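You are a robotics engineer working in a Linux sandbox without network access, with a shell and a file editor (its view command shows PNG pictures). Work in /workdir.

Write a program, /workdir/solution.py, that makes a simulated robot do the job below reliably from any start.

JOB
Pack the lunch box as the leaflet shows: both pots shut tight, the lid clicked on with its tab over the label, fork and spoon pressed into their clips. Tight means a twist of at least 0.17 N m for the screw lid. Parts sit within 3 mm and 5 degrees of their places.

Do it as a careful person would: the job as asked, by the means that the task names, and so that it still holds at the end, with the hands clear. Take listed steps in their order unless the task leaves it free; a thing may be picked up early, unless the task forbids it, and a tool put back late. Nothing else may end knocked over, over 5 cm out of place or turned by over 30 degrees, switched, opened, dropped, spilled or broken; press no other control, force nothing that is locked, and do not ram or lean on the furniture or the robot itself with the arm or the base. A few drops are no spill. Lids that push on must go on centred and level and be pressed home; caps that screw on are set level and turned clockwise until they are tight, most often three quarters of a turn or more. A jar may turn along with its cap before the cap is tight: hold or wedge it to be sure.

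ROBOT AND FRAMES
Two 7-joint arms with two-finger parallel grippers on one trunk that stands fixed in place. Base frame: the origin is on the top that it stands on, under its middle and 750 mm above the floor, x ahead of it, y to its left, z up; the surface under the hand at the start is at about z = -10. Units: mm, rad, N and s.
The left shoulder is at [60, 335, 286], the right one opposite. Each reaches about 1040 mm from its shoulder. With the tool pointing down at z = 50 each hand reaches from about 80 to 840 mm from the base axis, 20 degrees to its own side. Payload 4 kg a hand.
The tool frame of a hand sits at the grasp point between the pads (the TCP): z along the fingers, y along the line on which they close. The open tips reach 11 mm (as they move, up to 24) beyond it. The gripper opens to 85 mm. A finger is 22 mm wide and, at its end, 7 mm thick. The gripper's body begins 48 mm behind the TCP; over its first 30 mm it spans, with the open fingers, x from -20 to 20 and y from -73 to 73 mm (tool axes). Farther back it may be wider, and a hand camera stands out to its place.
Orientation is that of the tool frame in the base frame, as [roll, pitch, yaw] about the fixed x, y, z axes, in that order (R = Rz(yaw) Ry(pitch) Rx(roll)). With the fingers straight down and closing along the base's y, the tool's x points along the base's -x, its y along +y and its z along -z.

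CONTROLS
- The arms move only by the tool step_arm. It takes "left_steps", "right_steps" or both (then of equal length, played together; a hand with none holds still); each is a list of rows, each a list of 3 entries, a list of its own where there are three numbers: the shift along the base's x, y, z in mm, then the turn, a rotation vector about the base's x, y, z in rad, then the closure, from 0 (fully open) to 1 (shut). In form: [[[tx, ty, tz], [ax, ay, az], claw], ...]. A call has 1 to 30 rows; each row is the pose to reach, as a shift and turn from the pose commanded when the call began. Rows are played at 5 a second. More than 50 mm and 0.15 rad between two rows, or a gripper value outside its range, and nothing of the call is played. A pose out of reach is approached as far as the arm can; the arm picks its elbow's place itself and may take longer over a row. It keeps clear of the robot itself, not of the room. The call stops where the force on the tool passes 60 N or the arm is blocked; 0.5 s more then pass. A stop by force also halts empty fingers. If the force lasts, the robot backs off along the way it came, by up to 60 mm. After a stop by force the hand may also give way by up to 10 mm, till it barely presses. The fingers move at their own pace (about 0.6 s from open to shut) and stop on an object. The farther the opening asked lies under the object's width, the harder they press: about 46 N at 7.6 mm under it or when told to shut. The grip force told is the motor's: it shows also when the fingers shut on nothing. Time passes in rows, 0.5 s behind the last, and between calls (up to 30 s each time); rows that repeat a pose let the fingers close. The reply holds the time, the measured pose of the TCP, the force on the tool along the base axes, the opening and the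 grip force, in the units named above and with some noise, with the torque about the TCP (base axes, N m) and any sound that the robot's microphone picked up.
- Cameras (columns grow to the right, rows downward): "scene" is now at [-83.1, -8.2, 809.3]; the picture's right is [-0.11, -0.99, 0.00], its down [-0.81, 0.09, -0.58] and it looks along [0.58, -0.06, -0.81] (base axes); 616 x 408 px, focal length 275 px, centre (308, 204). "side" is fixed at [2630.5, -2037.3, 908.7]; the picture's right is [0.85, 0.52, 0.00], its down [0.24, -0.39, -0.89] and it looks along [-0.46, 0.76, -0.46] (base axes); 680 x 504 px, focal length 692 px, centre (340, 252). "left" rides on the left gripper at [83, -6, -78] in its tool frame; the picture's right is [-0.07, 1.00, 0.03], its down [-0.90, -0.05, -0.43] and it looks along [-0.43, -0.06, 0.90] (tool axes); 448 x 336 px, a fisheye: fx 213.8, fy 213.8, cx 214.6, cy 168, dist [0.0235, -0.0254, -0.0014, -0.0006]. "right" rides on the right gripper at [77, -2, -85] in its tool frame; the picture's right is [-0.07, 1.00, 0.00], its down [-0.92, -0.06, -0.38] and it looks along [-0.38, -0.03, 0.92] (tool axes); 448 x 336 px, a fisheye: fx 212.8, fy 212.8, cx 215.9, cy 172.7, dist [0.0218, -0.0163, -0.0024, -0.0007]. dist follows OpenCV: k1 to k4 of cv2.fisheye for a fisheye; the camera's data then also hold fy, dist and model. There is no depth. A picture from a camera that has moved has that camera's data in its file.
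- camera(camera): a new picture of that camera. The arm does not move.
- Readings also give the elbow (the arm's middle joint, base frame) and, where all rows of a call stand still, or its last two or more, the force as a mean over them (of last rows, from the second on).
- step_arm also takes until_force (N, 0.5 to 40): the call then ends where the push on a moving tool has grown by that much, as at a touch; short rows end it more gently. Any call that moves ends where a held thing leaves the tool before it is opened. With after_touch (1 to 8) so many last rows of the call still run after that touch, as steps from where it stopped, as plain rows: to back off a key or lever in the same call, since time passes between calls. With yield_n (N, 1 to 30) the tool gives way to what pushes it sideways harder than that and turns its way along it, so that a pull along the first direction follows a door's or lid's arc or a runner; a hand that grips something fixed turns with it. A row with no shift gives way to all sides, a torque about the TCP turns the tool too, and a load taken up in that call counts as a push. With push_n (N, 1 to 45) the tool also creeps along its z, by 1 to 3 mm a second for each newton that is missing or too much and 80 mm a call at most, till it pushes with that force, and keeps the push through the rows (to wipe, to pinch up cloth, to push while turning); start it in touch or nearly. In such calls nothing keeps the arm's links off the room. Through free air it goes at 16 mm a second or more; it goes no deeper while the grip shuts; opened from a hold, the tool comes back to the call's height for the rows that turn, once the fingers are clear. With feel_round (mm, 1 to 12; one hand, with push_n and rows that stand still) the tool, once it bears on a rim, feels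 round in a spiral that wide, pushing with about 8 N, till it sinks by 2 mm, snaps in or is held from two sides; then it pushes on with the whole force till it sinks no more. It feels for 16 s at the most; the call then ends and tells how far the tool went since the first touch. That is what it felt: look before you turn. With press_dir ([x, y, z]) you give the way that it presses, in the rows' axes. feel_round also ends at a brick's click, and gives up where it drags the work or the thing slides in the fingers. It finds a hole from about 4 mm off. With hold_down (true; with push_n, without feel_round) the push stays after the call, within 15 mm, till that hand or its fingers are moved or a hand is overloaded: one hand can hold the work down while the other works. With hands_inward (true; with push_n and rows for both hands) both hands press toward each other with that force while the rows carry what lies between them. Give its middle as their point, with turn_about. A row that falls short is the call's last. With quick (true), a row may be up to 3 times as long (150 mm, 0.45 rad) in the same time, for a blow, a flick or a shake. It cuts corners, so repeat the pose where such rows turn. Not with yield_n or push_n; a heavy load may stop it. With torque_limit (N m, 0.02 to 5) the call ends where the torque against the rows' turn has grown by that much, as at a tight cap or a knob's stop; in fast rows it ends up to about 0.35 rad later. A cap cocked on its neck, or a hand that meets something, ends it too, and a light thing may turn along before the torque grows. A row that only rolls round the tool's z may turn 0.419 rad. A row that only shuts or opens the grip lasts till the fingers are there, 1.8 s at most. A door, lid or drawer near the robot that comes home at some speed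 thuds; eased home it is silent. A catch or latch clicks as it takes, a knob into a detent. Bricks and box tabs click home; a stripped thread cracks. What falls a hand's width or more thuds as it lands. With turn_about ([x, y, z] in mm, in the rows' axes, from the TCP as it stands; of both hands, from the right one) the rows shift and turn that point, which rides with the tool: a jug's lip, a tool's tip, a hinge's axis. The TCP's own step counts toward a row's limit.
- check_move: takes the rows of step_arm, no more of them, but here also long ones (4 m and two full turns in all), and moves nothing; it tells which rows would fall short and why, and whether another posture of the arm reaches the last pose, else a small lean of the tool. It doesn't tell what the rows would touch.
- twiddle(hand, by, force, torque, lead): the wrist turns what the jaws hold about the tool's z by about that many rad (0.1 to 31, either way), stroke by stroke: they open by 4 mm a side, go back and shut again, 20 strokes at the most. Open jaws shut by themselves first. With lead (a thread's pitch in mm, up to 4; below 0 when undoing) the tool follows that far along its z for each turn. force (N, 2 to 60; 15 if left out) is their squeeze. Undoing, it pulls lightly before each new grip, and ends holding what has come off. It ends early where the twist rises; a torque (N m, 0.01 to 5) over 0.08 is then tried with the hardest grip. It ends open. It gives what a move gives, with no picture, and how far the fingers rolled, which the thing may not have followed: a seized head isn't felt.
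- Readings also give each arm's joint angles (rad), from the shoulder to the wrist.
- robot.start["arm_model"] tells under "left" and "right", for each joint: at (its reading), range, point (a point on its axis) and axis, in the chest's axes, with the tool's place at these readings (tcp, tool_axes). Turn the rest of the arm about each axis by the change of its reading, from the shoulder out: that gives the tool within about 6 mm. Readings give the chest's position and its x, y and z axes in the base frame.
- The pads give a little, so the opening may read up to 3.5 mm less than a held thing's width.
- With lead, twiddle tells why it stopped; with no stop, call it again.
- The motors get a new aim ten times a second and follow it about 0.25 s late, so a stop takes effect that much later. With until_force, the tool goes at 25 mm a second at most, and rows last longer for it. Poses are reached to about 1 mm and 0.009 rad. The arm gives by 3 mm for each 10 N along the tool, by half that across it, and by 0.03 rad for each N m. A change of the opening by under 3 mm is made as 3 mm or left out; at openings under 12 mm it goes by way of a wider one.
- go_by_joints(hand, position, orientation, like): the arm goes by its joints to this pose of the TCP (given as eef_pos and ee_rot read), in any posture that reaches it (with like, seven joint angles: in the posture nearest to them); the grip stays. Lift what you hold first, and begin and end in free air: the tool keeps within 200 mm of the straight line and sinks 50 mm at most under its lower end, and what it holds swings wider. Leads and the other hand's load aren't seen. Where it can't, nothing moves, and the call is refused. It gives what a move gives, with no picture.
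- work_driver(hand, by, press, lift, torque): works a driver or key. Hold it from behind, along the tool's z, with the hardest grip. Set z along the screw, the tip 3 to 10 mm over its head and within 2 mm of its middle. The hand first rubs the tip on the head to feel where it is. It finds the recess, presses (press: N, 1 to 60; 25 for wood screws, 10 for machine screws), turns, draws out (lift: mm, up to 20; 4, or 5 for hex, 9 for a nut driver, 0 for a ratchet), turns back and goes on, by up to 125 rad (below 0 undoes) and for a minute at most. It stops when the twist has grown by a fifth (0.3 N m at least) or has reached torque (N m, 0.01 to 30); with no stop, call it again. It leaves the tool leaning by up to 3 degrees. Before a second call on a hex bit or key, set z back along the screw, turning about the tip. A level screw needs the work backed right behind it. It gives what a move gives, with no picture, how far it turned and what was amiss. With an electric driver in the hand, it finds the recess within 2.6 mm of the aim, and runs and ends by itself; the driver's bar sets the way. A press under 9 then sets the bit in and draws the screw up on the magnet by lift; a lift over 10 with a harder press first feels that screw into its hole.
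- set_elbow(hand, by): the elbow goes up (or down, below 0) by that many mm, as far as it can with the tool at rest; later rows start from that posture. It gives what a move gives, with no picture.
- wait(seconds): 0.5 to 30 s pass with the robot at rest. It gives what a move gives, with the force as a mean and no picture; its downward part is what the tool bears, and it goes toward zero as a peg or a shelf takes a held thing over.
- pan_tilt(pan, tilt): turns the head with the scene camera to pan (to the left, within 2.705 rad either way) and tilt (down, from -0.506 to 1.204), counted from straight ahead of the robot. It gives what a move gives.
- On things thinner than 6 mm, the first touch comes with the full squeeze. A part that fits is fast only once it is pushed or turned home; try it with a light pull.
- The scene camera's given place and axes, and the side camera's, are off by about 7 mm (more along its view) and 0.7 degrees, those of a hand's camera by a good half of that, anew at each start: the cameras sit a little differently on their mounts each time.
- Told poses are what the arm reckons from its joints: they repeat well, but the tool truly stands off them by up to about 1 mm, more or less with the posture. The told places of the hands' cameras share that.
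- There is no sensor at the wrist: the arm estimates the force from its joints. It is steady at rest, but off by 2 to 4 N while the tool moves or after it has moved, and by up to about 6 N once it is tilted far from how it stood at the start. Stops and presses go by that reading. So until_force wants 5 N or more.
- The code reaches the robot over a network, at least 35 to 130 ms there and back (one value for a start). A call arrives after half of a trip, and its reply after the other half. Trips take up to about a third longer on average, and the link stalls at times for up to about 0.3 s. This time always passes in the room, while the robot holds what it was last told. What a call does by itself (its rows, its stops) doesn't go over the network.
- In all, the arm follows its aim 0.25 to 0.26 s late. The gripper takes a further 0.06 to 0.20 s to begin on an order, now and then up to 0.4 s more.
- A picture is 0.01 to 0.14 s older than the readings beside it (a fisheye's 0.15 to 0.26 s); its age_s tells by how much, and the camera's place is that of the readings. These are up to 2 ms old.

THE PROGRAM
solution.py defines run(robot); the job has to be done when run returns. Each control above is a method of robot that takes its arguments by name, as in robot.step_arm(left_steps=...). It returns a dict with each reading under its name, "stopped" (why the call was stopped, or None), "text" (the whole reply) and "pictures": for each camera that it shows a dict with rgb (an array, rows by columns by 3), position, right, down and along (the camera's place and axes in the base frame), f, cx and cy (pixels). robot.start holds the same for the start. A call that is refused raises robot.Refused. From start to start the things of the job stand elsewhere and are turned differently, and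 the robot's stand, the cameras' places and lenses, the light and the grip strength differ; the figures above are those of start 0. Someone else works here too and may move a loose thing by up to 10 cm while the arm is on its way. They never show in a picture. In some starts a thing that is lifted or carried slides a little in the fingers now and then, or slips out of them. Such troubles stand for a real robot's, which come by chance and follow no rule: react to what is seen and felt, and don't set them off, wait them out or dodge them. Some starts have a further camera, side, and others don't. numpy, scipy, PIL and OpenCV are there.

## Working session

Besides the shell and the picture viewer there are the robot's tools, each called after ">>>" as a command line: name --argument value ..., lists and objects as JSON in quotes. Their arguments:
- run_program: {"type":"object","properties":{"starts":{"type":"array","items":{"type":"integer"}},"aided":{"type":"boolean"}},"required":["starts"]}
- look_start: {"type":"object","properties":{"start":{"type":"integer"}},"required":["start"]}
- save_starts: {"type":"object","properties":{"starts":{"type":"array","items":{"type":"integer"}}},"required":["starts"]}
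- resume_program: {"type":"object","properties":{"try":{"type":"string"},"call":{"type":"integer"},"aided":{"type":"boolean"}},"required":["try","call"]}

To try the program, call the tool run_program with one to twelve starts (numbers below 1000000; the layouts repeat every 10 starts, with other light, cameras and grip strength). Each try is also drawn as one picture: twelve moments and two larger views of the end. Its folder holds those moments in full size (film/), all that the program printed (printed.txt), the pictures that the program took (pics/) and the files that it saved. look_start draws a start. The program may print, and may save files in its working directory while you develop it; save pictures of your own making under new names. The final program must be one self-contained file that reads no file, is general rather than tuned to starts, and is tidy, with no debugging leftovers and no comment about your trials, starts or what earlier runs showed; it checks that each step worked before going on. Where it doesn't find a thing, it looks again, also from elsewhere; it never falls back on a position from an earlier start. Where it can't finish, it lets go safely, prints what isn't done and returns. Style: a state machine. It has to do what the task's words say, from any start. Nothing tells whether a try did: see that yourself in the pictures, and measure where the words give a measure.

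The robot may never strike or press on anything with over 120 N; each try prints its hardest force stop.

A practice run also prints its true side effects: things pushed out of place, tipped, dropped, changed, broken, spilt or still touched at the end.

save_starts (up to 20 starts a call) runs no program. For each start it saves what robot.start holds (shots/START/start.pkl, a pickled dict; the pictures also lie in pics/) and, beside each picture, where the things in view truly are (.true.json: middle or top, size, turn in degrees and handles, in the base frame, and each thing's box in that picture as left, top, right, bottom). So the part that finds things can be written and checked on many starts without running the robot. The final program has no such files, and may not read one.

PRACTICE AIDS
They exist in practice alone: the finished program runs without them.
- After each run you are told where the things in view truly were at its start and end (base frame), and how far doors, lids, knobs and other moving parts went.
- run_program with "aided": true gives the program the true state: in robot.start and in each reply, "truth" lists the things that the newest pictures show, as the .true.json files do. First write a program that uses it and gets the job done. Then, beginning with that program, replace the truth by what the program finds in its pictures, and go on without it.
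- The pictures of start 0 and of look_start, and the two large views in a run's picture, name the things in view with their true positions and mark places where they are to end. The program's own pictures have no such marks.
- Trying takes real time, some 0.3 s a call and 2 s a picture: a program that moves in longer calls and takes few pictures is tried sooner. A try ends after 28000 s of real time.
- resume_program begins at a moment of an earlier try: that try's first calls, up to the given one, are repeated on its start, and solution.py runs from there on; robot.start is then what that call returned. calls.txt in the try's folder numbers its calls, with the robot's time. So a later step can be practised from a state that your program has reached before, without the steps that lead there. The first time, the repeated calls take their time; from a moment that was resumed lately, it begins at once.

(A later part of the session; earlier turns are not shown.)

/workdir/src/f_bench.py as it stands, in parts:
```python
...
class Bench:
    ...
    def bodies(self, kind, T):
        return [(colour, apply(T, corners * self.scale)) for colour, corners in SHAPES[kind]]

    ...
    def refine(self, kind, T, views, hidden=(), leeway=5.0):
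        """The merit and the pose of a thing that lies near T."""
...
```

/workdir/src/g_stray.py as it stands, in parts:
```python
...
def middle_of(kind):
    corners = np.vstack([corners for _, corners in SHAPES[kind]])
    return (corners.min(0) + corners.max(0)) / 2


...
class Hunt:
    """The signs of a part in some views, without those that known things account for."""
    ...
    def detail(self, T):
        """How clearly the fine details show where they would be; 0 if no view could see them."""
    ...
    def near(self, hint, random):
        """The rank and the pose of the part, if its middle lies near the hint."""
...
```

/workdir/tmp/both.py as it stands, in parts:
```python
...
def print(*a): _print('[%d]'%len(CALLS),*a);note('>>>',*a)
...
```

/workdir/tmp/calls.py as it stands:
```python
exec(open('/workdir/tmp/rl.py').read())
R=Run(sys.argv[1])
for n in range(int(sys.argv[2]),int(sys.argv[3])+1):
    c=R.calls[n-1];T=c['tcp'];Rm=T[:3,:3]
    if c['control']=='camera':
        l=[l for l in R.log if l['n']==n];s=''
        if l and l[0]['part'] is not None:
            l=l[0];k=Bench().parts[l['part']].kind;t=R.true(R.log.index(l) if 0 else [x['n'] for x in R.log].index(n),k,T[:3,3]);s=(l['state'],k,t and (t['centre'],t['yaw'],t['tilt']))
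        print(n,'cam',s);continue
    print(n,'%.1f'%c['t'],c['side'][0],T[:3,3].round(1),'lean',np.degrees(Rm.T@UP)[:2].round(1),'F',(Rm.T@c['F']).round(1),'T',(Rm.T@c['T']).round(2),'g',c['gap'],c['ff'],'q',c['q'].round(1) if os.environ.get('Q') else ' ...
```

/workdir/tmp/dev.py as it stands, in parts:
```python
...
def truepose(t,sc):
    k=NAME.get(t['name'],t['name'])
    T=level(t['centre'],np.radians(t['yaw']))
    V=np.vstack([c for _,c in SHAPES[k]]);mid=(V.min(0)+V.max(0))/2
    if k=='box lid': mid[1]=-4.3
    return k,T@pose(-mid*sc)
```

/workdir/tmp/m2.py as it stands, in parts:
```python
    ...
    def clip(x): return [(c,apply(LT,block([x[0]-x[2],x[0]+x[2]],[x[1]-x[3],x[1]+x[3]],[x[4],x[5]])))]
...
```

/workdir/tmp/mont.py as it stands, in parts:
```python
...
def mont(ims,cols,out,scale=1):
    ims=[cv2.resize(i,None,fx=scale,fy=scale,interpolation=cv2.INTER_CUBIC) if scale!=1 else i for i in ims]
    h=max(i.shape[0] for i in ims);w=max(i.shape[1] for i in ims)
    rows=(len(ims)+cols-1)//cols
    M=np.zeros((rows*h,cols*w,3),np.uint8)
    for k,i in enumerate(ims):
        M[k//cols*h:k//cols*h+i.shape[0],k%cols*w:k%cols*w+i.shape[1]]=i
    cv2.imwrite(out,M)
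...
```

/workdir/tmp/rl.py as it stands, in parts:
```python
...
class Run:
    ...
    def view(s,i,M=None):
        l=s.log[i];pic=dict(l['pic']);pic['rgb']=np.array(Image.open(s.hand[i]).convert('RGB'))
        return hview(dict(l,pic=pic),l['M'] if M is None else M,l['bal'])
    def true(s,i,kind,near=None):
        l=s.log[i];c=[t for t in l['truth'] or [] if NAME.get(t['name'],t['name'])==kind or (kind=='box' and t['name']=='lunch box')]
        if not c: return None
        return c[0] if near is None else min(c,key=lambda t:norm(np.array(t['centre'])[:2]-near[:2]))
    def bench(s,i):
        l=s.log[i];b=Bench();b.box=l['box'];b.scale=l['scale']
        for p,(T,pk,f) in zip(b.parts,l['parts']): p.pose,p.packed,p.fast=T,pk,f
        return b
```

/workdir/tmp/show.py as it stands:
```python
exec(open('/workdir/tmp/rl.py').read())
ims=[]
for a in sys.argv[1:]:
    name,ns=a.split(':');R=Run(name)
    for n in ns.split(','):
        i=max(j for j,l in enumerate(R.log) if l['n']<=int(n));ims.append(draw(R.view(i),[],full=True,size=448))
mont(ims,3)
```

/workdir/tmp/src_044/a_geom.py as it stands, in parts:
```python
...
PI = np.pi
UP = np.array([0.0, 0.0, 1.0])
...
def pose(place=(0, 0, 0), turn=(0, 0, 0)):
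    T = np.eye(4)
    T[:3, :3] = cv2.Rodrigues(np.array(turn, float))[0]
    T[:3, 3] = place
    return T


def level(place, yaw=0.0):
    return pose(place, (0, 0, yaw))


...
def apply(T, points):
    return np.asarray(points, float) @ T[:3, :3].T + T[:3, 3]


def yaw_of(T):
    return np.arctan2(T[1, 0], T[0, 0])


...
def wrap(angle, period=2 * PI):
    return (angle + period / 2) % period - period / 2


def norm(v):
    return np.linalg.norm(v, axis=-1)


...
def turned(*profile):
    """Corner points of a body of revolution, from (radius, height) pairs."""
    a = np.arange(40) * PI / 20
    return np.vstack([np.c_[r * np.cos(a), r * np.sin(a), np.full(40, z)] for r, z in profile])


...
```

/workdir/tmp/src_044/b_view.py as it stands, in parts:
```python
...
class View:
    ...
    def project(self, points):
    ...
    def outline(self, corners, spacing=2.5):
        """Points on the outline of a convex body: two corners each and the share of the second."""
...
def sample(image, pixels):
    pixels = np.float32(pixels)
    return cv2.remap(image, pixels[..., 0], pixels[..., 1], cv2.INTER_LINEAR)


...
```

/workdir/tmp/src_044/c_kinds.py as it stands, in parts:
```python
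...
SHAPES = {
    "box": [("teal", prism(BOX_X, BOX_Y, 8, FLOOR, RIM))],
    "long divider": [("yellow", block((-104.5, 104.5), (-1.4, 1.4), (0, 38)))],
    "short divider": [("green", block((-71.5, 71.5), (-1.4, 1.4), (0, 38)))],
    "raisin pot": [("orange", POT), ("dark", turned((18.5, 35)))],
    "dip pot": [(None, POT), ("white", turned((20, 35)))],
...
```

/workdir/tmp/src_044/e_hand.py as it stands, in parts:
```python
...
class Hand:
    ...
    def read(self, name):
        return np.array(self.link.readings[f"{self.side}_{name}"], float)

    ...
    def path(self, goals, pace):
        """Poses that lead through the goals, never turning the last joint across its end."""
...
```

View /workdir/tmp/m.png

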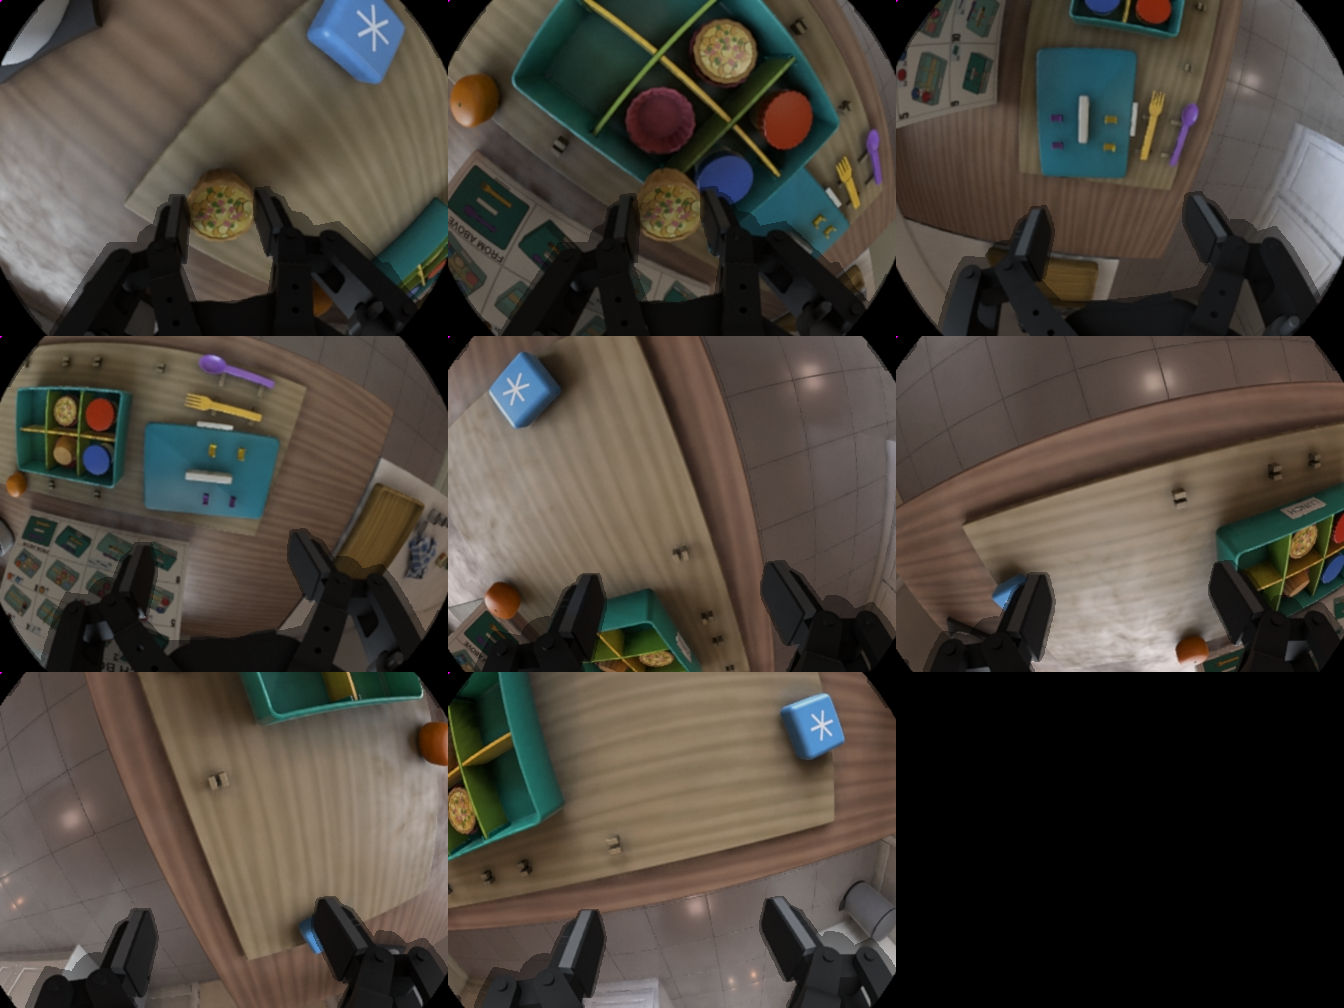

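```bash
cd /workdir && cat tmp/rl.py; awk '$1>=612 && $1<=645' runs/046_start409/trace.txt | cut -c1-190; python3 tmp/show.py 046_start409:622,624,647,649,651,653,694,696,698
```

```text
import sys;sys.path.insert(0,'/workdir/tmp')
exec(open('/workdir/tmp/dev.py').read())
from PIL import Image
import os
class Run:
    def __init__(s,name):
        s.name=name;d=loadrun(name);s.log=d['log'];s.calls=d['calls'];s.start=d['start']
        s.files=sorted(glob.glob(f'/workdir/runs/{name}/pics/*.png'),key=lambda f:int(os.path.basename(f).split('_')[0]))
        s.hand=[f for f in s.files if ('left' in f or 'right' in f) and not os.path.basename(f).startswith('000')]
    def view(s,i,M=None):
        l=s.log[i];pic=dict(l['pic']);pic['rgb']=np.array(Image.open(s.hand[i]).convert('RGB'))
        return hview(dict(l,pic=pic),l['M'] if M is None else M,l['bal'])
    def true(s,i,kind,near=None):
        l=s.log[i];c=[t for t in l['truth'] or [] if NAME.get(t['name'],t['name'])==kind or (kind=='box' and t['name']=='lunch box')]
        if not c: return None
        return c[0] if near is None else min(c,key=lambda t:norm(np.array(t['centre'])[:2]-near[:2]))
    def bench(s,i):
        l=s.log[i];b=Bench();b.box=l['box'];b.scale=l['scale']
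        for p,(T,pk,f) in zip(b.parts,l['parts']): p.pose,p.packed,p.fast=T,pk,f
        return b
 613  926.0 seat -> RELEASE d [-0.35 -0.01  4.59] push 0.4 w -1.7 yaw 135
 622  939.5 check left m 90 92 77 77 77 84 83 90 92 sho[0.1 2.7]-0.1 rai[ 1.  -1.2] dip[ 0.9 -1.7] bak[0.3 0.1] qui[0.9 0.9] qui[ 0.3 -1. ] 
 622  939.5 == LOCATE ice pack
 626  945.3 locate left m 47 47 47  gap 85.3 0.1 w 0.1
 644  981.2 take_stock [('ice pack', '')]
 644  981.2 == SEARCH ice pack
```

View /workdir/tmp/m.png

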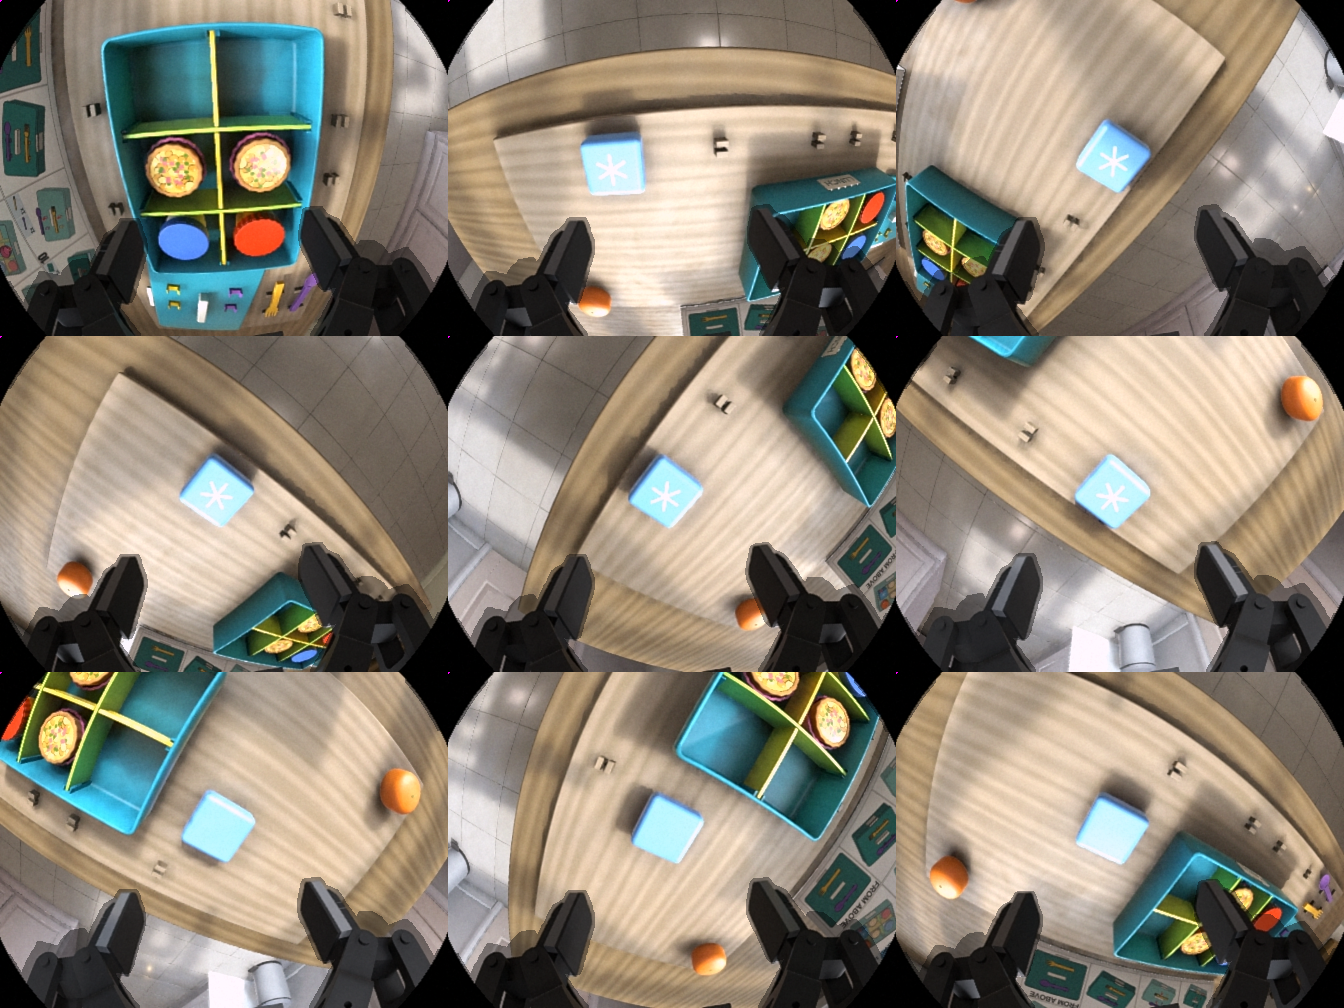

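```bash
cd /workdir && cat tmp/dev.py | head -60; cat > tmp/t1.py <<'E'
exec(open('/workdir/tmp/rl.py').read())
R=Run('046_start409')
def idx(a,b): return [i for i,l in enumerate(R.log) if a<=l['n']<=b]
I=idx(623,626);b=R.bench(I[0]);p=b.parts[11];views=[R.view(i) for i in I]
T=p.pose;print(T[:3,3],np.degrees(yaw_of(T)))
for t in (0,PI/2): print(b.refine('ice pack',T@level((0,0,0),t),views)[0])
I=idx(645,661);vs=[R.view(i) for i in I];p.pose=None
h=Hunt(b,'ice pack',vs);hint=T@pose(middle_of('ice pack'))
for t in ((0,0,0),(0,0,PI/2),(PI,0,0)):
    r,Q=h.refine(hint@pose(turn=t));print(t,r,h.detail(Q),Q[:3,2].round(2),Q[:3,3].round(1))
r,Q=h.near(hint,np.random.default_rng(0));print(r,Q.round(2))
ims=[]
for v in views+vs[:4]:
    c=v.project(T[:3,3]+12*UP).astype(int);x,y=c-45
    im=cv2.resize(np.uint8(v.rgb.clip(0,1)*255)[y:y+90,x:x+90],None,fx=5,fy=5,interpolation=cv2.INTER_NEAREST)
    for col,cn in b.bodies('ice pack',T):
        i,j,t=v.outline(cn)
        for q in v.project(cn[i]*(1-t)+cn[j]*t): cv2.circle(im,tuple(np.int32((q-(x,y)+.5)*5)),1,(255,0,0),-1)
    ims.append(im);print(v.rgb[c[1]-15,c[0]],v.rgb[c[1],c[0]])
mont(ims,3)
E
python3 tmp/t1.py
```

```text
import glob as _g
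for _f in sorted(_g.glob('/workdir/src/[a-y]_*.py')): exec(compile(open(_f).read(),_f,'exec'))
import pickle, json, glob, sys, time
from geo import mont, save
np.set_printoptions(precision=2,suppress=True,linewidth=200)
def draw(view,bodies,fit=None,size=400,pad=12,full=False):
    pts=[]
    for c,b in bodies:
        i,j,t=view.outline(b);pts.append(view.project(b[i]*(1-t)+b[j]*t))
    A=np.vstack(pts) if pts else np.zeros((1,2));H,W=view.clear.shape
    lo=np.clip(A.min(0)-pad,0,[W-20,H-20]).astype(int);hi=np.clip(A.max(0)+pad,lo+20,[W,H]).astype(int)
    if full: lo=np.array([0,0]);hi=np.array([W,H])
    k=size/max(hi-lo)
    im=cv2.resize(np.uint8(np.clip(view.rgb*(0.6+0.4*view.clear[...,None]),0,1)*255)[lo[1]:hi[1],lo[0]:hi[0]],None,fx=k,fy=k,interpolation=cv2.INTER_CUBIC)
    f=lambda p:tuple(int(a) for a in np.round((p-lo+.5)*k-.5))
    if fit:
        for pr in fit.pairs:
            if pr[0] is view:
                for e in pr[5]: cv2.circle(im,f(e),1,(0,0,0),-1)
    for p in A: cv2.circle(im,f(p),1 if size>300 else 0,(255,0,255),-1)
    return im
def flat(view,T,w,h,res,img=None):
    a=(np.arange(int(w/res))+.5)*res-w/2;b=h/2-(np.arange(int(h/res))+.5)*res
    P=T[:3,3]+a[None,:,None]*T[:3,0]+b[:,None,None]*T[:3,1]
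    uv=np.float32(view.project(P))
    return np.uint8(np.clip(cv2.remap(view.rgb,uv[...,0],uv[...,1],cv2.INTER_CUBIC),0,1)*255)
def grid(im,w,h,res,step=10):
    for a in range(-int(w/2//step)*step,int(w/2)+1,step):
        for b in range(-int(h/2//step)*step,int(h/2)+1,step):
            cv2.circle(im,(int((a+w/2)/res),int((h/2-b)/res)),2 if a==0 or b==0 else 1,(255,0,0),-1)
    return im
RUNS=['005_start10','004_start11','004_start12','005_start3','005_start4','005_start15','005_start6','005_start7','005_start8','005_start9']
def loadrun(r): return pickle.load(open(f'/workdir/runs/{r}/log.pkl','rb'))
def grey(V):
    g=np.mean([v.rgb[v.cover(v.fingers,-6)*v.lit>.5].mean(0) for v in V],0);return g.mean()/g
def hview(l,M,gain=1.0):
    v=View(l['pic'],M,gain);v.tcp=l['tcp'];v.gap=l['gap'];v.squeeze=l.get('ff',5)
    v.fingers=[apply(l['tcp'],b) for b in gripper(l['gap'])];v.clear=v.lit*(1-v.cover(v.fingers,2));return v
NAME={'mini quiche':'quiche','lunch box lid':'box lid','lunch fork':'fork','lunch spoon':'spoon'}
def truepose(t,sc):
    k=NAME.get(t['name'],t['name'])
    T=level(t['centre'],np.radians(t['yaw']))
    V=np.vstack([c for _,c in SHAPES[k]]);mid=(V.min(0)+V.max(0))/2
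    if k=='box lid': mid[1]=-4.3
    return k,T@pose(-mid*sc)
[599.46 153.58   7.29] 165.65306275167643
0.4728434504792332
0.47435897435897434
(0, 0, 0) 1.4338954144502791 -0.040685978 [0.03 0.02 1.  ] [598.8 153.2  20.6]
(0, 0, 1.5707963267948966) 1.2725349367318484 -0.040436313 [0.03 0.03 1.  ] [598.7 153.2  20.7]
(3.141592653589793, 0, 0) 1.6031955723754978 0.0 [-0.02 -0.02 -1.  ] [598.7 153.2  20.5]
1.5963752261520607 [[ -0.97   0.25  -0.03 599.04]
 [  0.26   0.97  -0.03 153.51]
 [  0.02  -0.03  -1.    32.8 ]
 [  0.     0.     0.     1.  ]]
[0.8  0.97 1.01] [0.84 0.97 1.  ]
[0.86 0.96 1.  ] [1.02 0.97 1.01]
[0.56 0.85 1.01] [0.98 0.97 1.01]
[0.75 0.97 1.01] [0.85 0.95 0.98]
[0.72 0.97 1.01] [0.86 0.97 1.  ]
[0.78 0.97 1.01] [0.94 0.97 1.01]
```

View /workdir/tmp/m.png

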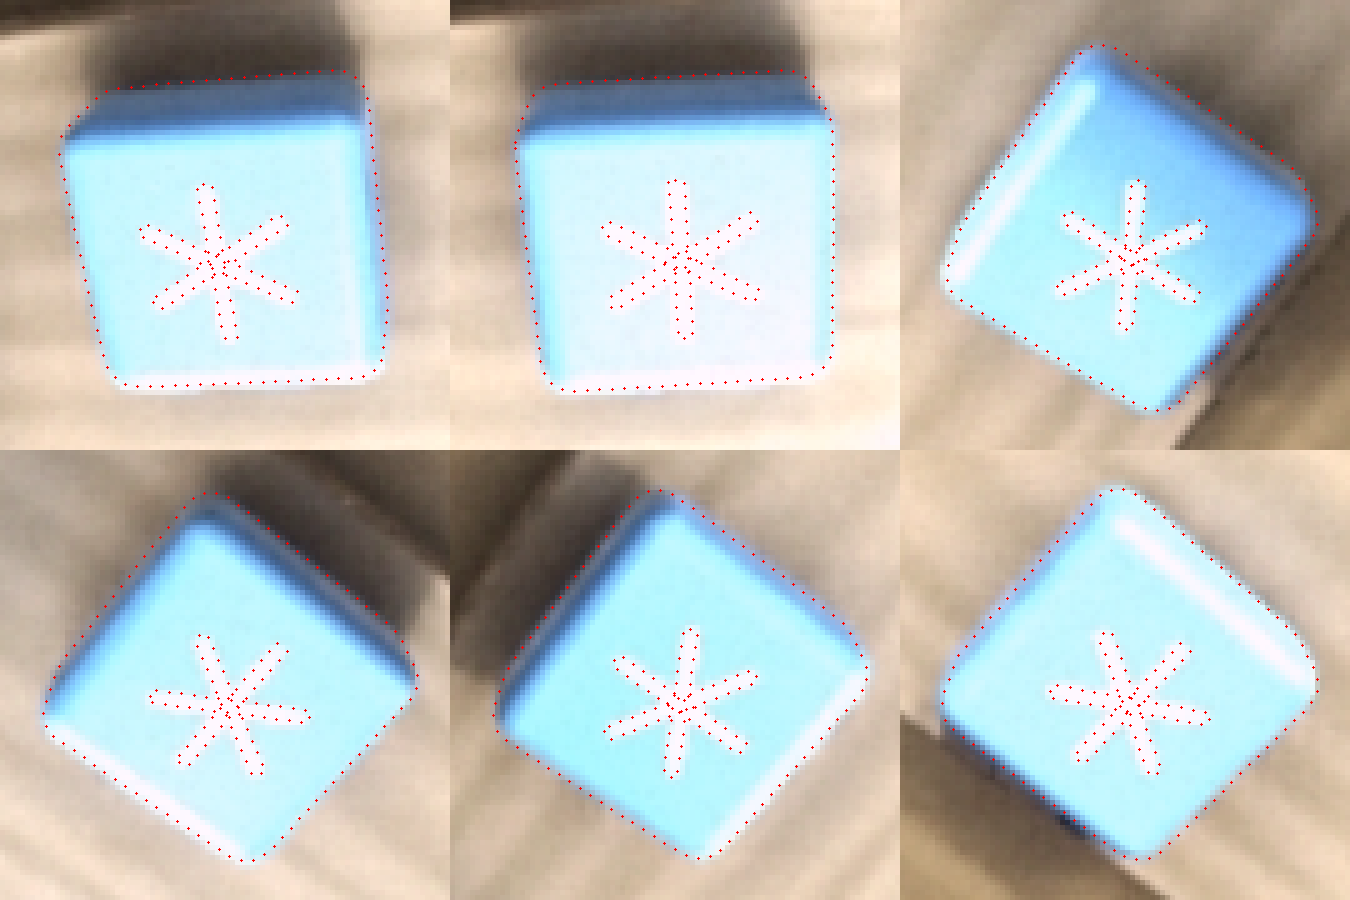

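```bash
cd /workdir && nproc && ls -d runs/*/ | wc -l && cat > tmp/t2.py <<'E'
exec(open('/workdir/tmp/rl.py').read())
from multiprocessing import Pool
FULL=list(SHAPES['ice pack'])
def star(b,T,views):
    a=np.arange(40)*PI/20;out=[]
    pts=apply(T,turned((9,24.6),(12,24.6))*b.scale).reshape(2,40,3)
    for v in views:
        px=v.project(pts)
        if sample(v.clear,px).min()<.5: continue
        red=sample(v.rgb,px)[...,0].mean(0);F=np.fft.rfft(red)[3:]
        out.append(F[3].real/(norm(abs(F))+0.05))
    return np.array(out)
def one(name):
    try: R=Run(name)
    except Exception as e: return []
    res=[]
    for st in ('locate','check'):
        I=[i for i,l in enumerate(R.log) if l.get('state')==st and l.get('part')==11][:2]
        if len(I)<2 or len(R.hand)!=len(R.log): continue
        try:
            b=R.bench(min(I[1]+1,len(R.log)-1));T=b.parts[11].pose
            if T is None: T=R.bench(I[0]).parts[11].pose
            views=[R.view(i) for i in I]
        except Exception as e: continue
        if T is None: continue
        t=R.true(I[1],'ice pack');Q=truepose(t,b.scale)[1] if t else None
        row=[]
        for sh in (FULL,FULL[:1]):
            SHAPES['ice pack']=sh
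            m,F=b.refine('ice pack',T@level((1.5,-1.5,0),.03),views)
            row+=[m]+([norm((F-Q)[:2,3]),np.degrees(wrap(yaw_of(F)-yaw_of(Q),PI/2))] if t else [np.nan]*2)
        res.append((name,st,row,star(b,F,views),np.degrees(wrap(yaw_of(F)-yaw_of(Q),PI)) if t else np.nan))
    return res
if __name__=='__main__':
    names=sorted(os.path.basename(os.path.dirname(f)) for f in glob.glob('/workdir/runs/*/log.pkl'))
    res=sum(Pool(4).map(one,names),[])
    for st in ('locate','check'):
        r=[x for x in res if x[1]==st];A=np.array([x[2] for x in r]);print(st,len(r))
        print(' merit pct star',np.percentile(A[:,0],[0,5,25,50]),'plain',np.percentile(A[:,3],[0,5,25,50]))
        print(' pos  star',np.nanpercentile(A[:,1],[50,90,100]),'plain',np.nanpercentile(A[:,4],[50,90,100]))
        print(' yaw  star',np.nanpercentile(abs(A[:,2]),[50,90,100]),'plain',np.nanpercentile(abs(A[:,5]),[50,90,100]))
        for x in sorted(r,key=lambda x:x[3].mean() if len(x[3]) else -2)[:7]: print('   ',x[0],np.round(x[2],2),x[3],round(x[4],1))
E
python3 tmp/t2.py; grep -h -B1 "has slipped" runs/0[34]*/trace.txt | grep -v "^--" | cut -c1-170 | paste - - | sed 's/\[[^]]*\]//g; s/  */ /g' | tail -50
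```

```text
2
173
locate 82
 merit pct star [0.47 0.82 0.95 0.97] plain [0.67 0.77 1.   1.  ]
 pos  star [0.6  1.14 1.33] plain [0.67 1.12 1.37]
 yaw  star [0.23 0.56 0.65] plain [0.15 0.49 0.69]
    034_start67 [0.97 0.08 0.29 1.   0.27 0.28] [0.79 0.82] 0.3
    029_start57 [0.76 0.77 0.56 0.72 1.13 0.39] [0.86 0.77] 0.4
    042_start211 [0.97  nan  nan 1.    nan  nan] [0.81 0.82] nan
    022_start22 [0.89 0.3  0.16 0.86 0.23 0.02] [0.81 0.82] 0.0
    042_start217 [0.97  nan  nan 1.    nan  nan] [0.8  0.85] nan
    022_start23 [0.97 1.01 0.24 1.   0.95 0.15] [0.83 0.83] 0.2
    016_start3 [0.99 0.45 0.56 1.   0.65 0.34] [0.84 0.82] 0.3
check 69
 merit pct star [0.83 0.85 0.88 0.93] plain [0.76 0.78 0.84 0.94]
 pos  star [0.79 1.18 1.88] plain [0.83 1.25 2.23]
 yaw  star [0.28 0.58 0.63] plain [0.38 0.58 1.05]
    034_start67 [ 0.97  0.62 -0.21  1.    0.44 -0.34] [0.77 0.78] -0.3
    046_start400 [0.87  nan  nan 0.82  nan  nan] [0.8  0.78] nan
    026_start44 [ 0.89  0.96 -0.48  0.82  0.91 -0.65] [0.83 0.77] -0.6
    022_start22 [0.88 0.32 0.22 0.84 0.39 0.09] [0.86 0.76] 0.1
    035_start70 [0.93  nan  nan 0.95  nan  nan] [0.82 0.8 ] nan
    042_start211 [0.95  nan  nan 0.96  nan  nan] [0.86 0.77] nan
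    036_start83 [0.83 0.8  0.61 0.82 0.84 0.51] [0.81 0.81] 0.5
 119 222.9 in hand SLID 1.00 0.02 true-est yaw 27.3 tilt 90 gap 0.0	 119 222.9 >>> CARRY: the short divider has slipped from the fingers
 449 838.3 in hand SLID 0.87 0.03 true-est yaw 0.0 tilt 83 gap 43.5	 449 838.3 >>> CARRY: the dip pot has slipped from the fingers
 119 227.2 in hand SLID 0.91 0.00 gap 0.0	 119 227.2 >>> CARRY: the short divider has slipped from the fingers
 115 221.4 in hand SLID 0.98 0.00 gap 0.0	 115 221.4 >>> CARRY: the short divider has slipped from the fingers
 487 747.3 in hand SLID 0.32 0.00 true-est yaw 0.0 tilt 80 gap 38.1	 487 747.3 >>> CARRY: the baking cup has slipped from the fingers
 83 172.1 in hand SLID 0.96 0.00 true-est yaw 0.3 tilt 0 gap 0.0	 83 172.1 >>> CARRY: the long divider has slipped from the fingers
 409 688.6 in hand SLID 0.98 0.01 true-est yaw 0.0 tilt 0 gap 45.2	 409 688.6 >>> CARRY: the dip pot has slipped from the fingers
 282 485.3 in hand SLID 0.71 0.04 true-est yaw 0.0 tilt 0 gap 43.6	 282 485.3 >>> CARRY: the raisin pot has slipped from the fingers
 797 1294.3 in hand SLID 0.98 0.00 true-est yaw 76.6 tilt 0 gap 48.8	 797 1294.3 >>> CARRY: the ice pack has slipped from the fingers
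 48 843.6 in hand SLID 0.36 0.00 true-est yaw 0.0 tilt 80 gap 37.1	 48 843.6 >>> RETRIEVE: the baking cup has slipped from the fingers
 95 938.6 in hand SLID 0.43 0.00 true-est yaw 0.0 tilt 80 gap 37.1	 95 938.6 >>> RETRIEVE: the baking cup has slipped from the fingers
 143 1041.6 in hand SLID 0.45 0.00 true-est yaw 0.0 tilt 80 gap 37.1	 143 1041.6 >>> RETRIEVE: the baking cup has slipped from the fingers
 192 1144.5 in hand SLID 0.47 0.00 true-est yaw 0.0 tilt 80 gap 37.1	 192 1144.5 >>> RETRIEVE: the baking cup has slipped from the fingers
 242 1248.9 in hand SLID 0.30 0.00 true-est yaw 0.0 tilt 85 gap 37.1	 242 1248.9 >>> RETRIEVE: the baking cup has slipped from the fingers
 292 1348.6 in hand SLID 0.95 0.14 true-est yaw 0.0 tilt 85 gap 37.1	 292 1348.6 >>> RETRIEVE: the baking cup has slipped from the fingers
 138 1014.5 in hand SLID 0.07 0.00 true-est yaw 0.0 tilt 68 gap 36.8	 138 1014.5 >>> RETRIEVE: the baking cup has slipped from the fingers
 639 959.2 in hand SLID 0.98 0.00 gap 48.3	 639 959.2 >>> CARRY: the ice pack has slipped from the fingers
 231 398.2 in hand SLID 1.00 0.00 gap 0.0	 231 398.2 >>> CARRY: the short divider has slipped from the fingers
1025 1582.2 in hand SLID 0.99 0.00 gap 0.0	1025 1582.2 >>> CARRY: the spoon has slipped from the fingers
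 767 1144.3 in hand SLID 0.96 0.00 gap 48.1	 767 1144.3 >>> CARRY: the ice pack has slipped from the fingers
 821 1244.4 in hand SLID 0.96 0.06 gap 47.6	 821 1244.4 >>> CARRY: the ice pack has slipped from the fingers
 164 285.5 in hand SLID 0.93 0.00 true-est yaw 1.8 tilt 90 gap 0.0	 164 285.5 >>> CARRY: the short divider has slipped from the fingers
 471 841.4 in hand SLID 1.00 0.02 true-est yaw 0.0 tilt 90 gap 40.6	 471 841.4 >>> CARRY: the screw lid has slipped from the fingers
 78 164.8 in hand SLID 0.97 0.00 true-est yaw -0.2 tilt 0 gap 0.0	 78 164.8 >>> CARRY: the long divider has slipped from the fingers
 290 524.4 in hand SLID 0.77 0.00 true-est yaw 0.0 tilt 84 gap 43.6	 290 524.4 >>> CARRY: the raisin pot has slipped from the fingers
 344 602.7 in hand SLID 0.97 0.00 true-est yaw 0.0 tilt 0 gap 43.1	 344 602.7 >>> CARRY: the raisin pot has slipped from the fingers
 476 825.4 in hand SLID 0.99 0.16 true-est yaw 0.0 tilt 7 gap 41.2	 476 825.4 >>> CARRY: the screw lid has slipped from the fingers
 856 1456.1 in hand SLID 0.65 0.00 true-est yaw 0.0 tilt 0 gap 38.1	 856 1456.1 >>> CARRY: the baking cup has slipped from the fingers
1017 1739.7 in hand SLID 0.91 0.00 true-est yaw 0.0 tilt 0 gap 44.5	1017 1739.7 >>> CARRY: the quiche has slipped from the fingers
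1114 1917.0 in hand SLID 0.95 0.00 true-est yaw 7.5 tilt 0 gap 47.9	1114 1917.0 >>> CARRY: the ice pack has slipped from the fingers
1291 2209.9 in hand SLID 0.95 0.01 true-est yaw -81.6 tilt 180 gap 0.0	1291 2209.9 >>> CARRY: the fork has slipped from the fingers
 468 847.5 in hand SLID 0.21 0.00 true-est yaw 0.0 tilt 0 gap 42.0	 468 847.5 >>> CARRY: the dip pot has slipped from the fingers
 563 1033.7 in hand SLID 0.99 0.00 true-est yaw 0.0 tilt 24 gap 42.8	 563 1033.7 >>> CARRY: the screw lid has slipped from the fingers
 940 1712.4 in hand SLID 0.70 0.00 true-est yaw 0.0 tilt 0 gap 39.2	 940 1712.4 >>> CARRY: the baking cup has slipped from the fingers
1128 2023.2 in hand SLID 0.97 0.00 true-est yaw 80.1 tilt 90 gap 50.4	1128 2023.2 >>> CARRY: the ice pack has slipped from the fingers
 119 224.2 in hand SLID 1.00 0.00 true-est yaw -0.9 tilt 90 gap 0.0	 119 224.2 >>> CARRY: the short divider has slipped from the fingers
 83 161.8 in hand SLID 0.99 0.00 true-est yaw 0.6 tilt 5 gap 0.0	 83 161.8 >>> CARRY: the long divider has slipped from the fingers
 240 430.8 in hand SLID 1.00 0.00 true-est yaw -0.8 tilt 0 gap 0.0	 240 430.8 >>> CARRY: the short divider has slipped from the fingers
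 331 585.5 in hand SLID 0.73 0.07 true-est yaw 0.0 tilt 0 gap 44.4	 331 585.5 >>> CARRY: the raisin pot has slipped from the fingers
 316 521.5 in hand SLID 1.00 0.01 true-est yaw 0.0 tilt 84 gap 42.9	 316 521.5 >>> CARRY: the dip pot has slipped from the fingers
 652 1081.4 in hand SLID 0.48 0.00 true-est yaw 0.0 tilt 86 gap 37.3	 652 1081.4 >>> CARRY: the baking cup has slipped from the fingers
 920 1549.0 in hand SLID 0.76 0.06 true-est yaw 0.0 tilt 0 gap 44.3	 920 1549.0 >>> CARRY: the quiche has slipped from the fingers
 156 275.0 in hand SLID 0.99 0.06 true-est yaw -19.5 tilt 93 gap 0.0	 156 275.0 >>> CARRY: the short divider has slipped from the fingers
 379 651.0 in hand SLID 0.99 0.00 true-est yaw 0.0 tilt 90 gap 42.5	 379 651.0 >>> CARRY: the screw lid has slipped from the fingers
 816 1401.5 in hand SLID 0.56 0.00 true-est yaw 0.0 tilt 82 gap 38.9	 816 1401.5 >>> CARRY: the baking cup has slipped from the fingers
1039 1837.9 in hand SLID 0.13 0.00 true-est yaw 0.0 tilt 12 gap 38.5	1039 1837.9 >>> RETRIEVE: the baking cup has slipped from the fingers
 569 861.6 in hand SLID 0.87 0.26 gap 44.7	 569 861.6 >>> CARRY: the quiche has slipped from the fingers
 672 1103.3 in hand SLID 0.84 0.00 gap 44.4	 672 1103.3 >>> CARRY: the quiche has slipped from the fingers
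 682 1068.6 in hand SLID 0.97 0.00 gap 48.8	 682 1068.6 >>> CARRY: the ice pack has slipped from the fingers
 626 990.1 in hand SLID 0.56 0.75 gap 43.2	 626 990.1 >>> CARRY: the quiche has slipped from the fingers
```

```bash
cd /workdir && cat tmp/ed.py && grep -n "ice pack" src/*.py | cut -c1-170; Q=1 python3 tmp/calls.py 046_start409 919 933 | cut -c1-230; Q=1 python3 tmp/calls.py 046_start406 810 822 | cut -c1-230
```

```text
def sub(f,a,b):
    f='/workdir/'+f;s=open(f).read();assert s.count(a)==1,(f,s.count(a),a);open(f,'w').write(s.replace(a,b))
def between(f,a,b,new):
    f='/workdir/'+f;s=open(f).read();i=s.index(a);j=s.index(b,i) if b else len(s);open(f,'w').write(s[:i]+new+s[j:])
A,B,C,E,F,G='src/a_geom.py','src/b_view.py','src/c_kinds.py','src/e_hand.py','src/f_bench.py','src/h_packer.py';S='src/g_stray.py'
src/c_kinds.py:35:    "ice pack": [("ice", np.vstack([prism(25.3, 25.3, 5.5, 3.5, 20.9),
src/c_kinds.py:70:    "ice pack": Handling(PI, 51, 51, (47.5, 47.5), 55, 15, (0,), 0, 0, 24.4, 24, True),
src/c_kinds.py:100:    sides = [Part("ice pack", (right, front, FLOOR)), Part("clementine", (right, back, FLOOR))]
src/f_bench.py:242:            for turn in (0, PI / 2) if kind == "ice pack" else (0,):
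src/g_stray.py:14:           "clementine": (turned((1.5, 38)), (UP,)), "ice pack": (turned((4, 24.6)), (UP,))}
src/h_packer.py:102:        apart = PI / 2 if part.kind == "ice pack" else PI if how.period else PI / 12
919 1557.1 r [467.5 207.8  41.9] lean [-0.1 -0.7] F [ 1.4 -0.6 -1.5] T [ 0.03 -0.02 -0.14] g 51.3 17.1 q [ 1.   1.1  0.1  0.8 -0.1  1.2  0.5] n 3  
920 cam ('retrieve', 'ice pack', None)
921 1559.5 r [467.7 207.9  81.8] lean [-0.1 -0.7] F [ 2.8 -1.5  0.8] T [-0.14 -0.34  0.07] g 51.3 16.8 q [ 0.9  1.1  0.1  0.8 -0.1  1.3  0.5] n 7  
922 1562.3 r [464.6 203.8 229.4] lean [-0.5 -0.5] F [ 2.1 -1.8  1.9] T [-0.29 -0.24  0.04] g 51.3 17.8 q [ 0.9  1.   0.1  0.4 -0.1  1.7  0.5] n 11  
923 cam ('retrieve', 'ice pack', None)
924 1567.1 l [526.2 194.3 338.6] lean [-41.6  39.4] F [ -6.1  16.5 -41.6] T [ 1.99 -1.13 -0.55] g 67.7 1.0 q [-0.7  0.9 -0.6  1.6 -1.   1.4 -0.1] n 16  
925 1569.1 r [460.6 178.6 265. ] lean [-4.2 -3.7] F [-39.1  -4.2  20. ] T [-0.19  2.46 -0.15] g 51.3 16.4 q [ 0.9  1.2  0.1  0.  -0.1  2.   0.4] n 9  
926 1571.6 r [473.6 209.  229. ] lean [9.6 1. ] F [-3.  -2.5  1.7] T [-0.17  0.26 -0.  ] g 51.3 16.7 q [ 0.9  0.9  0.1  0.8 -0.1  1.3  0.5] n 14 row 8 (right hand): the arm was blocked (hand on  
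927 1574.0 r [475.4 220.6 185.3] lean [7.5 1.7] F [ 0.6 -3.5 -0.8] T [-0.4   0.19  0.16] g 51.3 16.7 q [ 0.9  0.9  0.1  0.8 -0.1  1.3  0.5] n 12 row 8 (right hand): the arm was blocked (hand on  
928 1576.5 r [477.2 219.4 153.1] lean [6.8 0.5] F [ 1.1 -3.8 -2.2] T [-0.46  0.25  0.04] g 51.3 17.1 q [ 0.9  1.   0.1  0.8 -0.1  1.3  0.5] n 10 row 8 (right hand): the arm was blocked (hand on  
929 1579.1 r [480.3 218.3 102.9] lean [6.  0.4] F [ 1.1 -0.6 -0.5] T [-0.13  0.03  0.02] g 51.3 16.5 q [ 0.9  1.   0.   0.8 -0.1  1.2  0.5] n 9 row 9 (right hand): the arm was blocked (hand on  
930 1582.3 r [467.5 215.4  67.3] lean [2.3 1.7] F [ -0.5  -6.7 -15. ] T [-1.6   1.11 -0.37] g 51.3 17.0 q [ 1.   1.1  0.1  0.8 -0.   1.2  0.5] n 13  
931 1583.3 r [466.7 212.7  60.3] lean [1.1 0.8] F [ -0.3  -9.5 -23. ] T [-2.23  1.5  -0.62] g 51.3 17.0 q [ 0.9  1.1  0.1  0.8 -0.   1.2  0.5] n 2  
932 1584.0 r [468.8 212.7  59.3] lean [ 0.4 -0.2] F [ -1.9 -14.4 -19.3] T [-2.85  1.58 -0.62] g 51.3 17.2 q [ 0.9  1.1  0.   0.8 -0.   1.2  0.5] n 1  
933 1584.9 r [464.1 206.6  45.8] lean [-1.6 -1.3] F [11.9 -4.8  0.2] T [-0.45 -0.98 -0.29] g 51.3 17.1 q [ 0.9  1.2  0.   0.7 -0.1  1.3  0.5] n 1  
810 cam ('search', 'quiche', None)
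811 1409.8 r [ 560.2 -500.8  286. ] lean [ 0.2 -0.2] F [-1.5 -0.5 -0.7] T [-0.4   0.05 -0.04] g 84.9 0.1 q [ 0.1  0.6  0.8  1.2 -0.4  1.5  0.3] n 19  
812 1414.0 r [227.   54.2 125.7] lean [-0.2  0.2] F [ 1.  -1.3  0.2] T [-0.28 -0.33  0.04] g 84.9 0.2 q [ 1.4  0.5  0.4  1.9 -0.2  0.8 -0.6] n 17  
813 cam ('search', 'quiche', None)
814 1417.7 r [261.8 223.1 126.3] lean [-0.1 -0. ] F [ 1.3 -0.8  1.2] T [ 0.02 -0.25  0.06] g 84.9 0.0 q [ 1.2  0.8 -0.   1.2  0.   1.1  0.8] n 13  
815 cam ('search', 'quiche', None)
816 1420.5 r [177.9 242.3 126.6] lean [0.4 0.1] F [-0.6  1.2 -0.7] T [ 0.33  0.11 -0.05] g 84.9 0.0 q [ 1.2  0.8 -0.3  1.2  0.2  1.1  1.4] n 14  
817 cam ('search', 'quiche', None)
818 1422.8 r [177.7 242.  131.2] lean [0.5 0.1] F [-0.1  0.6 -0.7] T [0.31 0.15 0.06] g 84.9 0.1 q [ 1.2  0.8 -0.3  1.2  0.2  1.1  1.4] n 21  
819 1424.7 r [267.9  65.7 158.8] lean [0.2 0.1] F [ 2.1  1.1 -0.7] T [ 0.39 -0.37  0.06] g 84.9 0.0 q [ 1.   0.5 -0.1  1.7  0.1  0.9  1. ] n 6  
820 1427.7 r [ 551.4 -203.3  260.4] lean [ 0.2 -0.1] F [1.2 0.4 0. ] T [ 0.46 -0.14  0.04] g 84.9 0.1 q [ 0.2  0.5 -0.1  1.3  0.1  1.3  2.3] n 11  
821 cam ('take_stock', 'quiche', None)
822 1431.2 r [ 551.7 -203.1  261.5] lean [-0.  -0.1] F [ 1.7 -0.4  0.8] T [-0.   -0.43  0.08] g 84.9 0.0 q [ 0.4  0.5  0.2  1.3 -0.1  1.3  0.9] n 12  
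```

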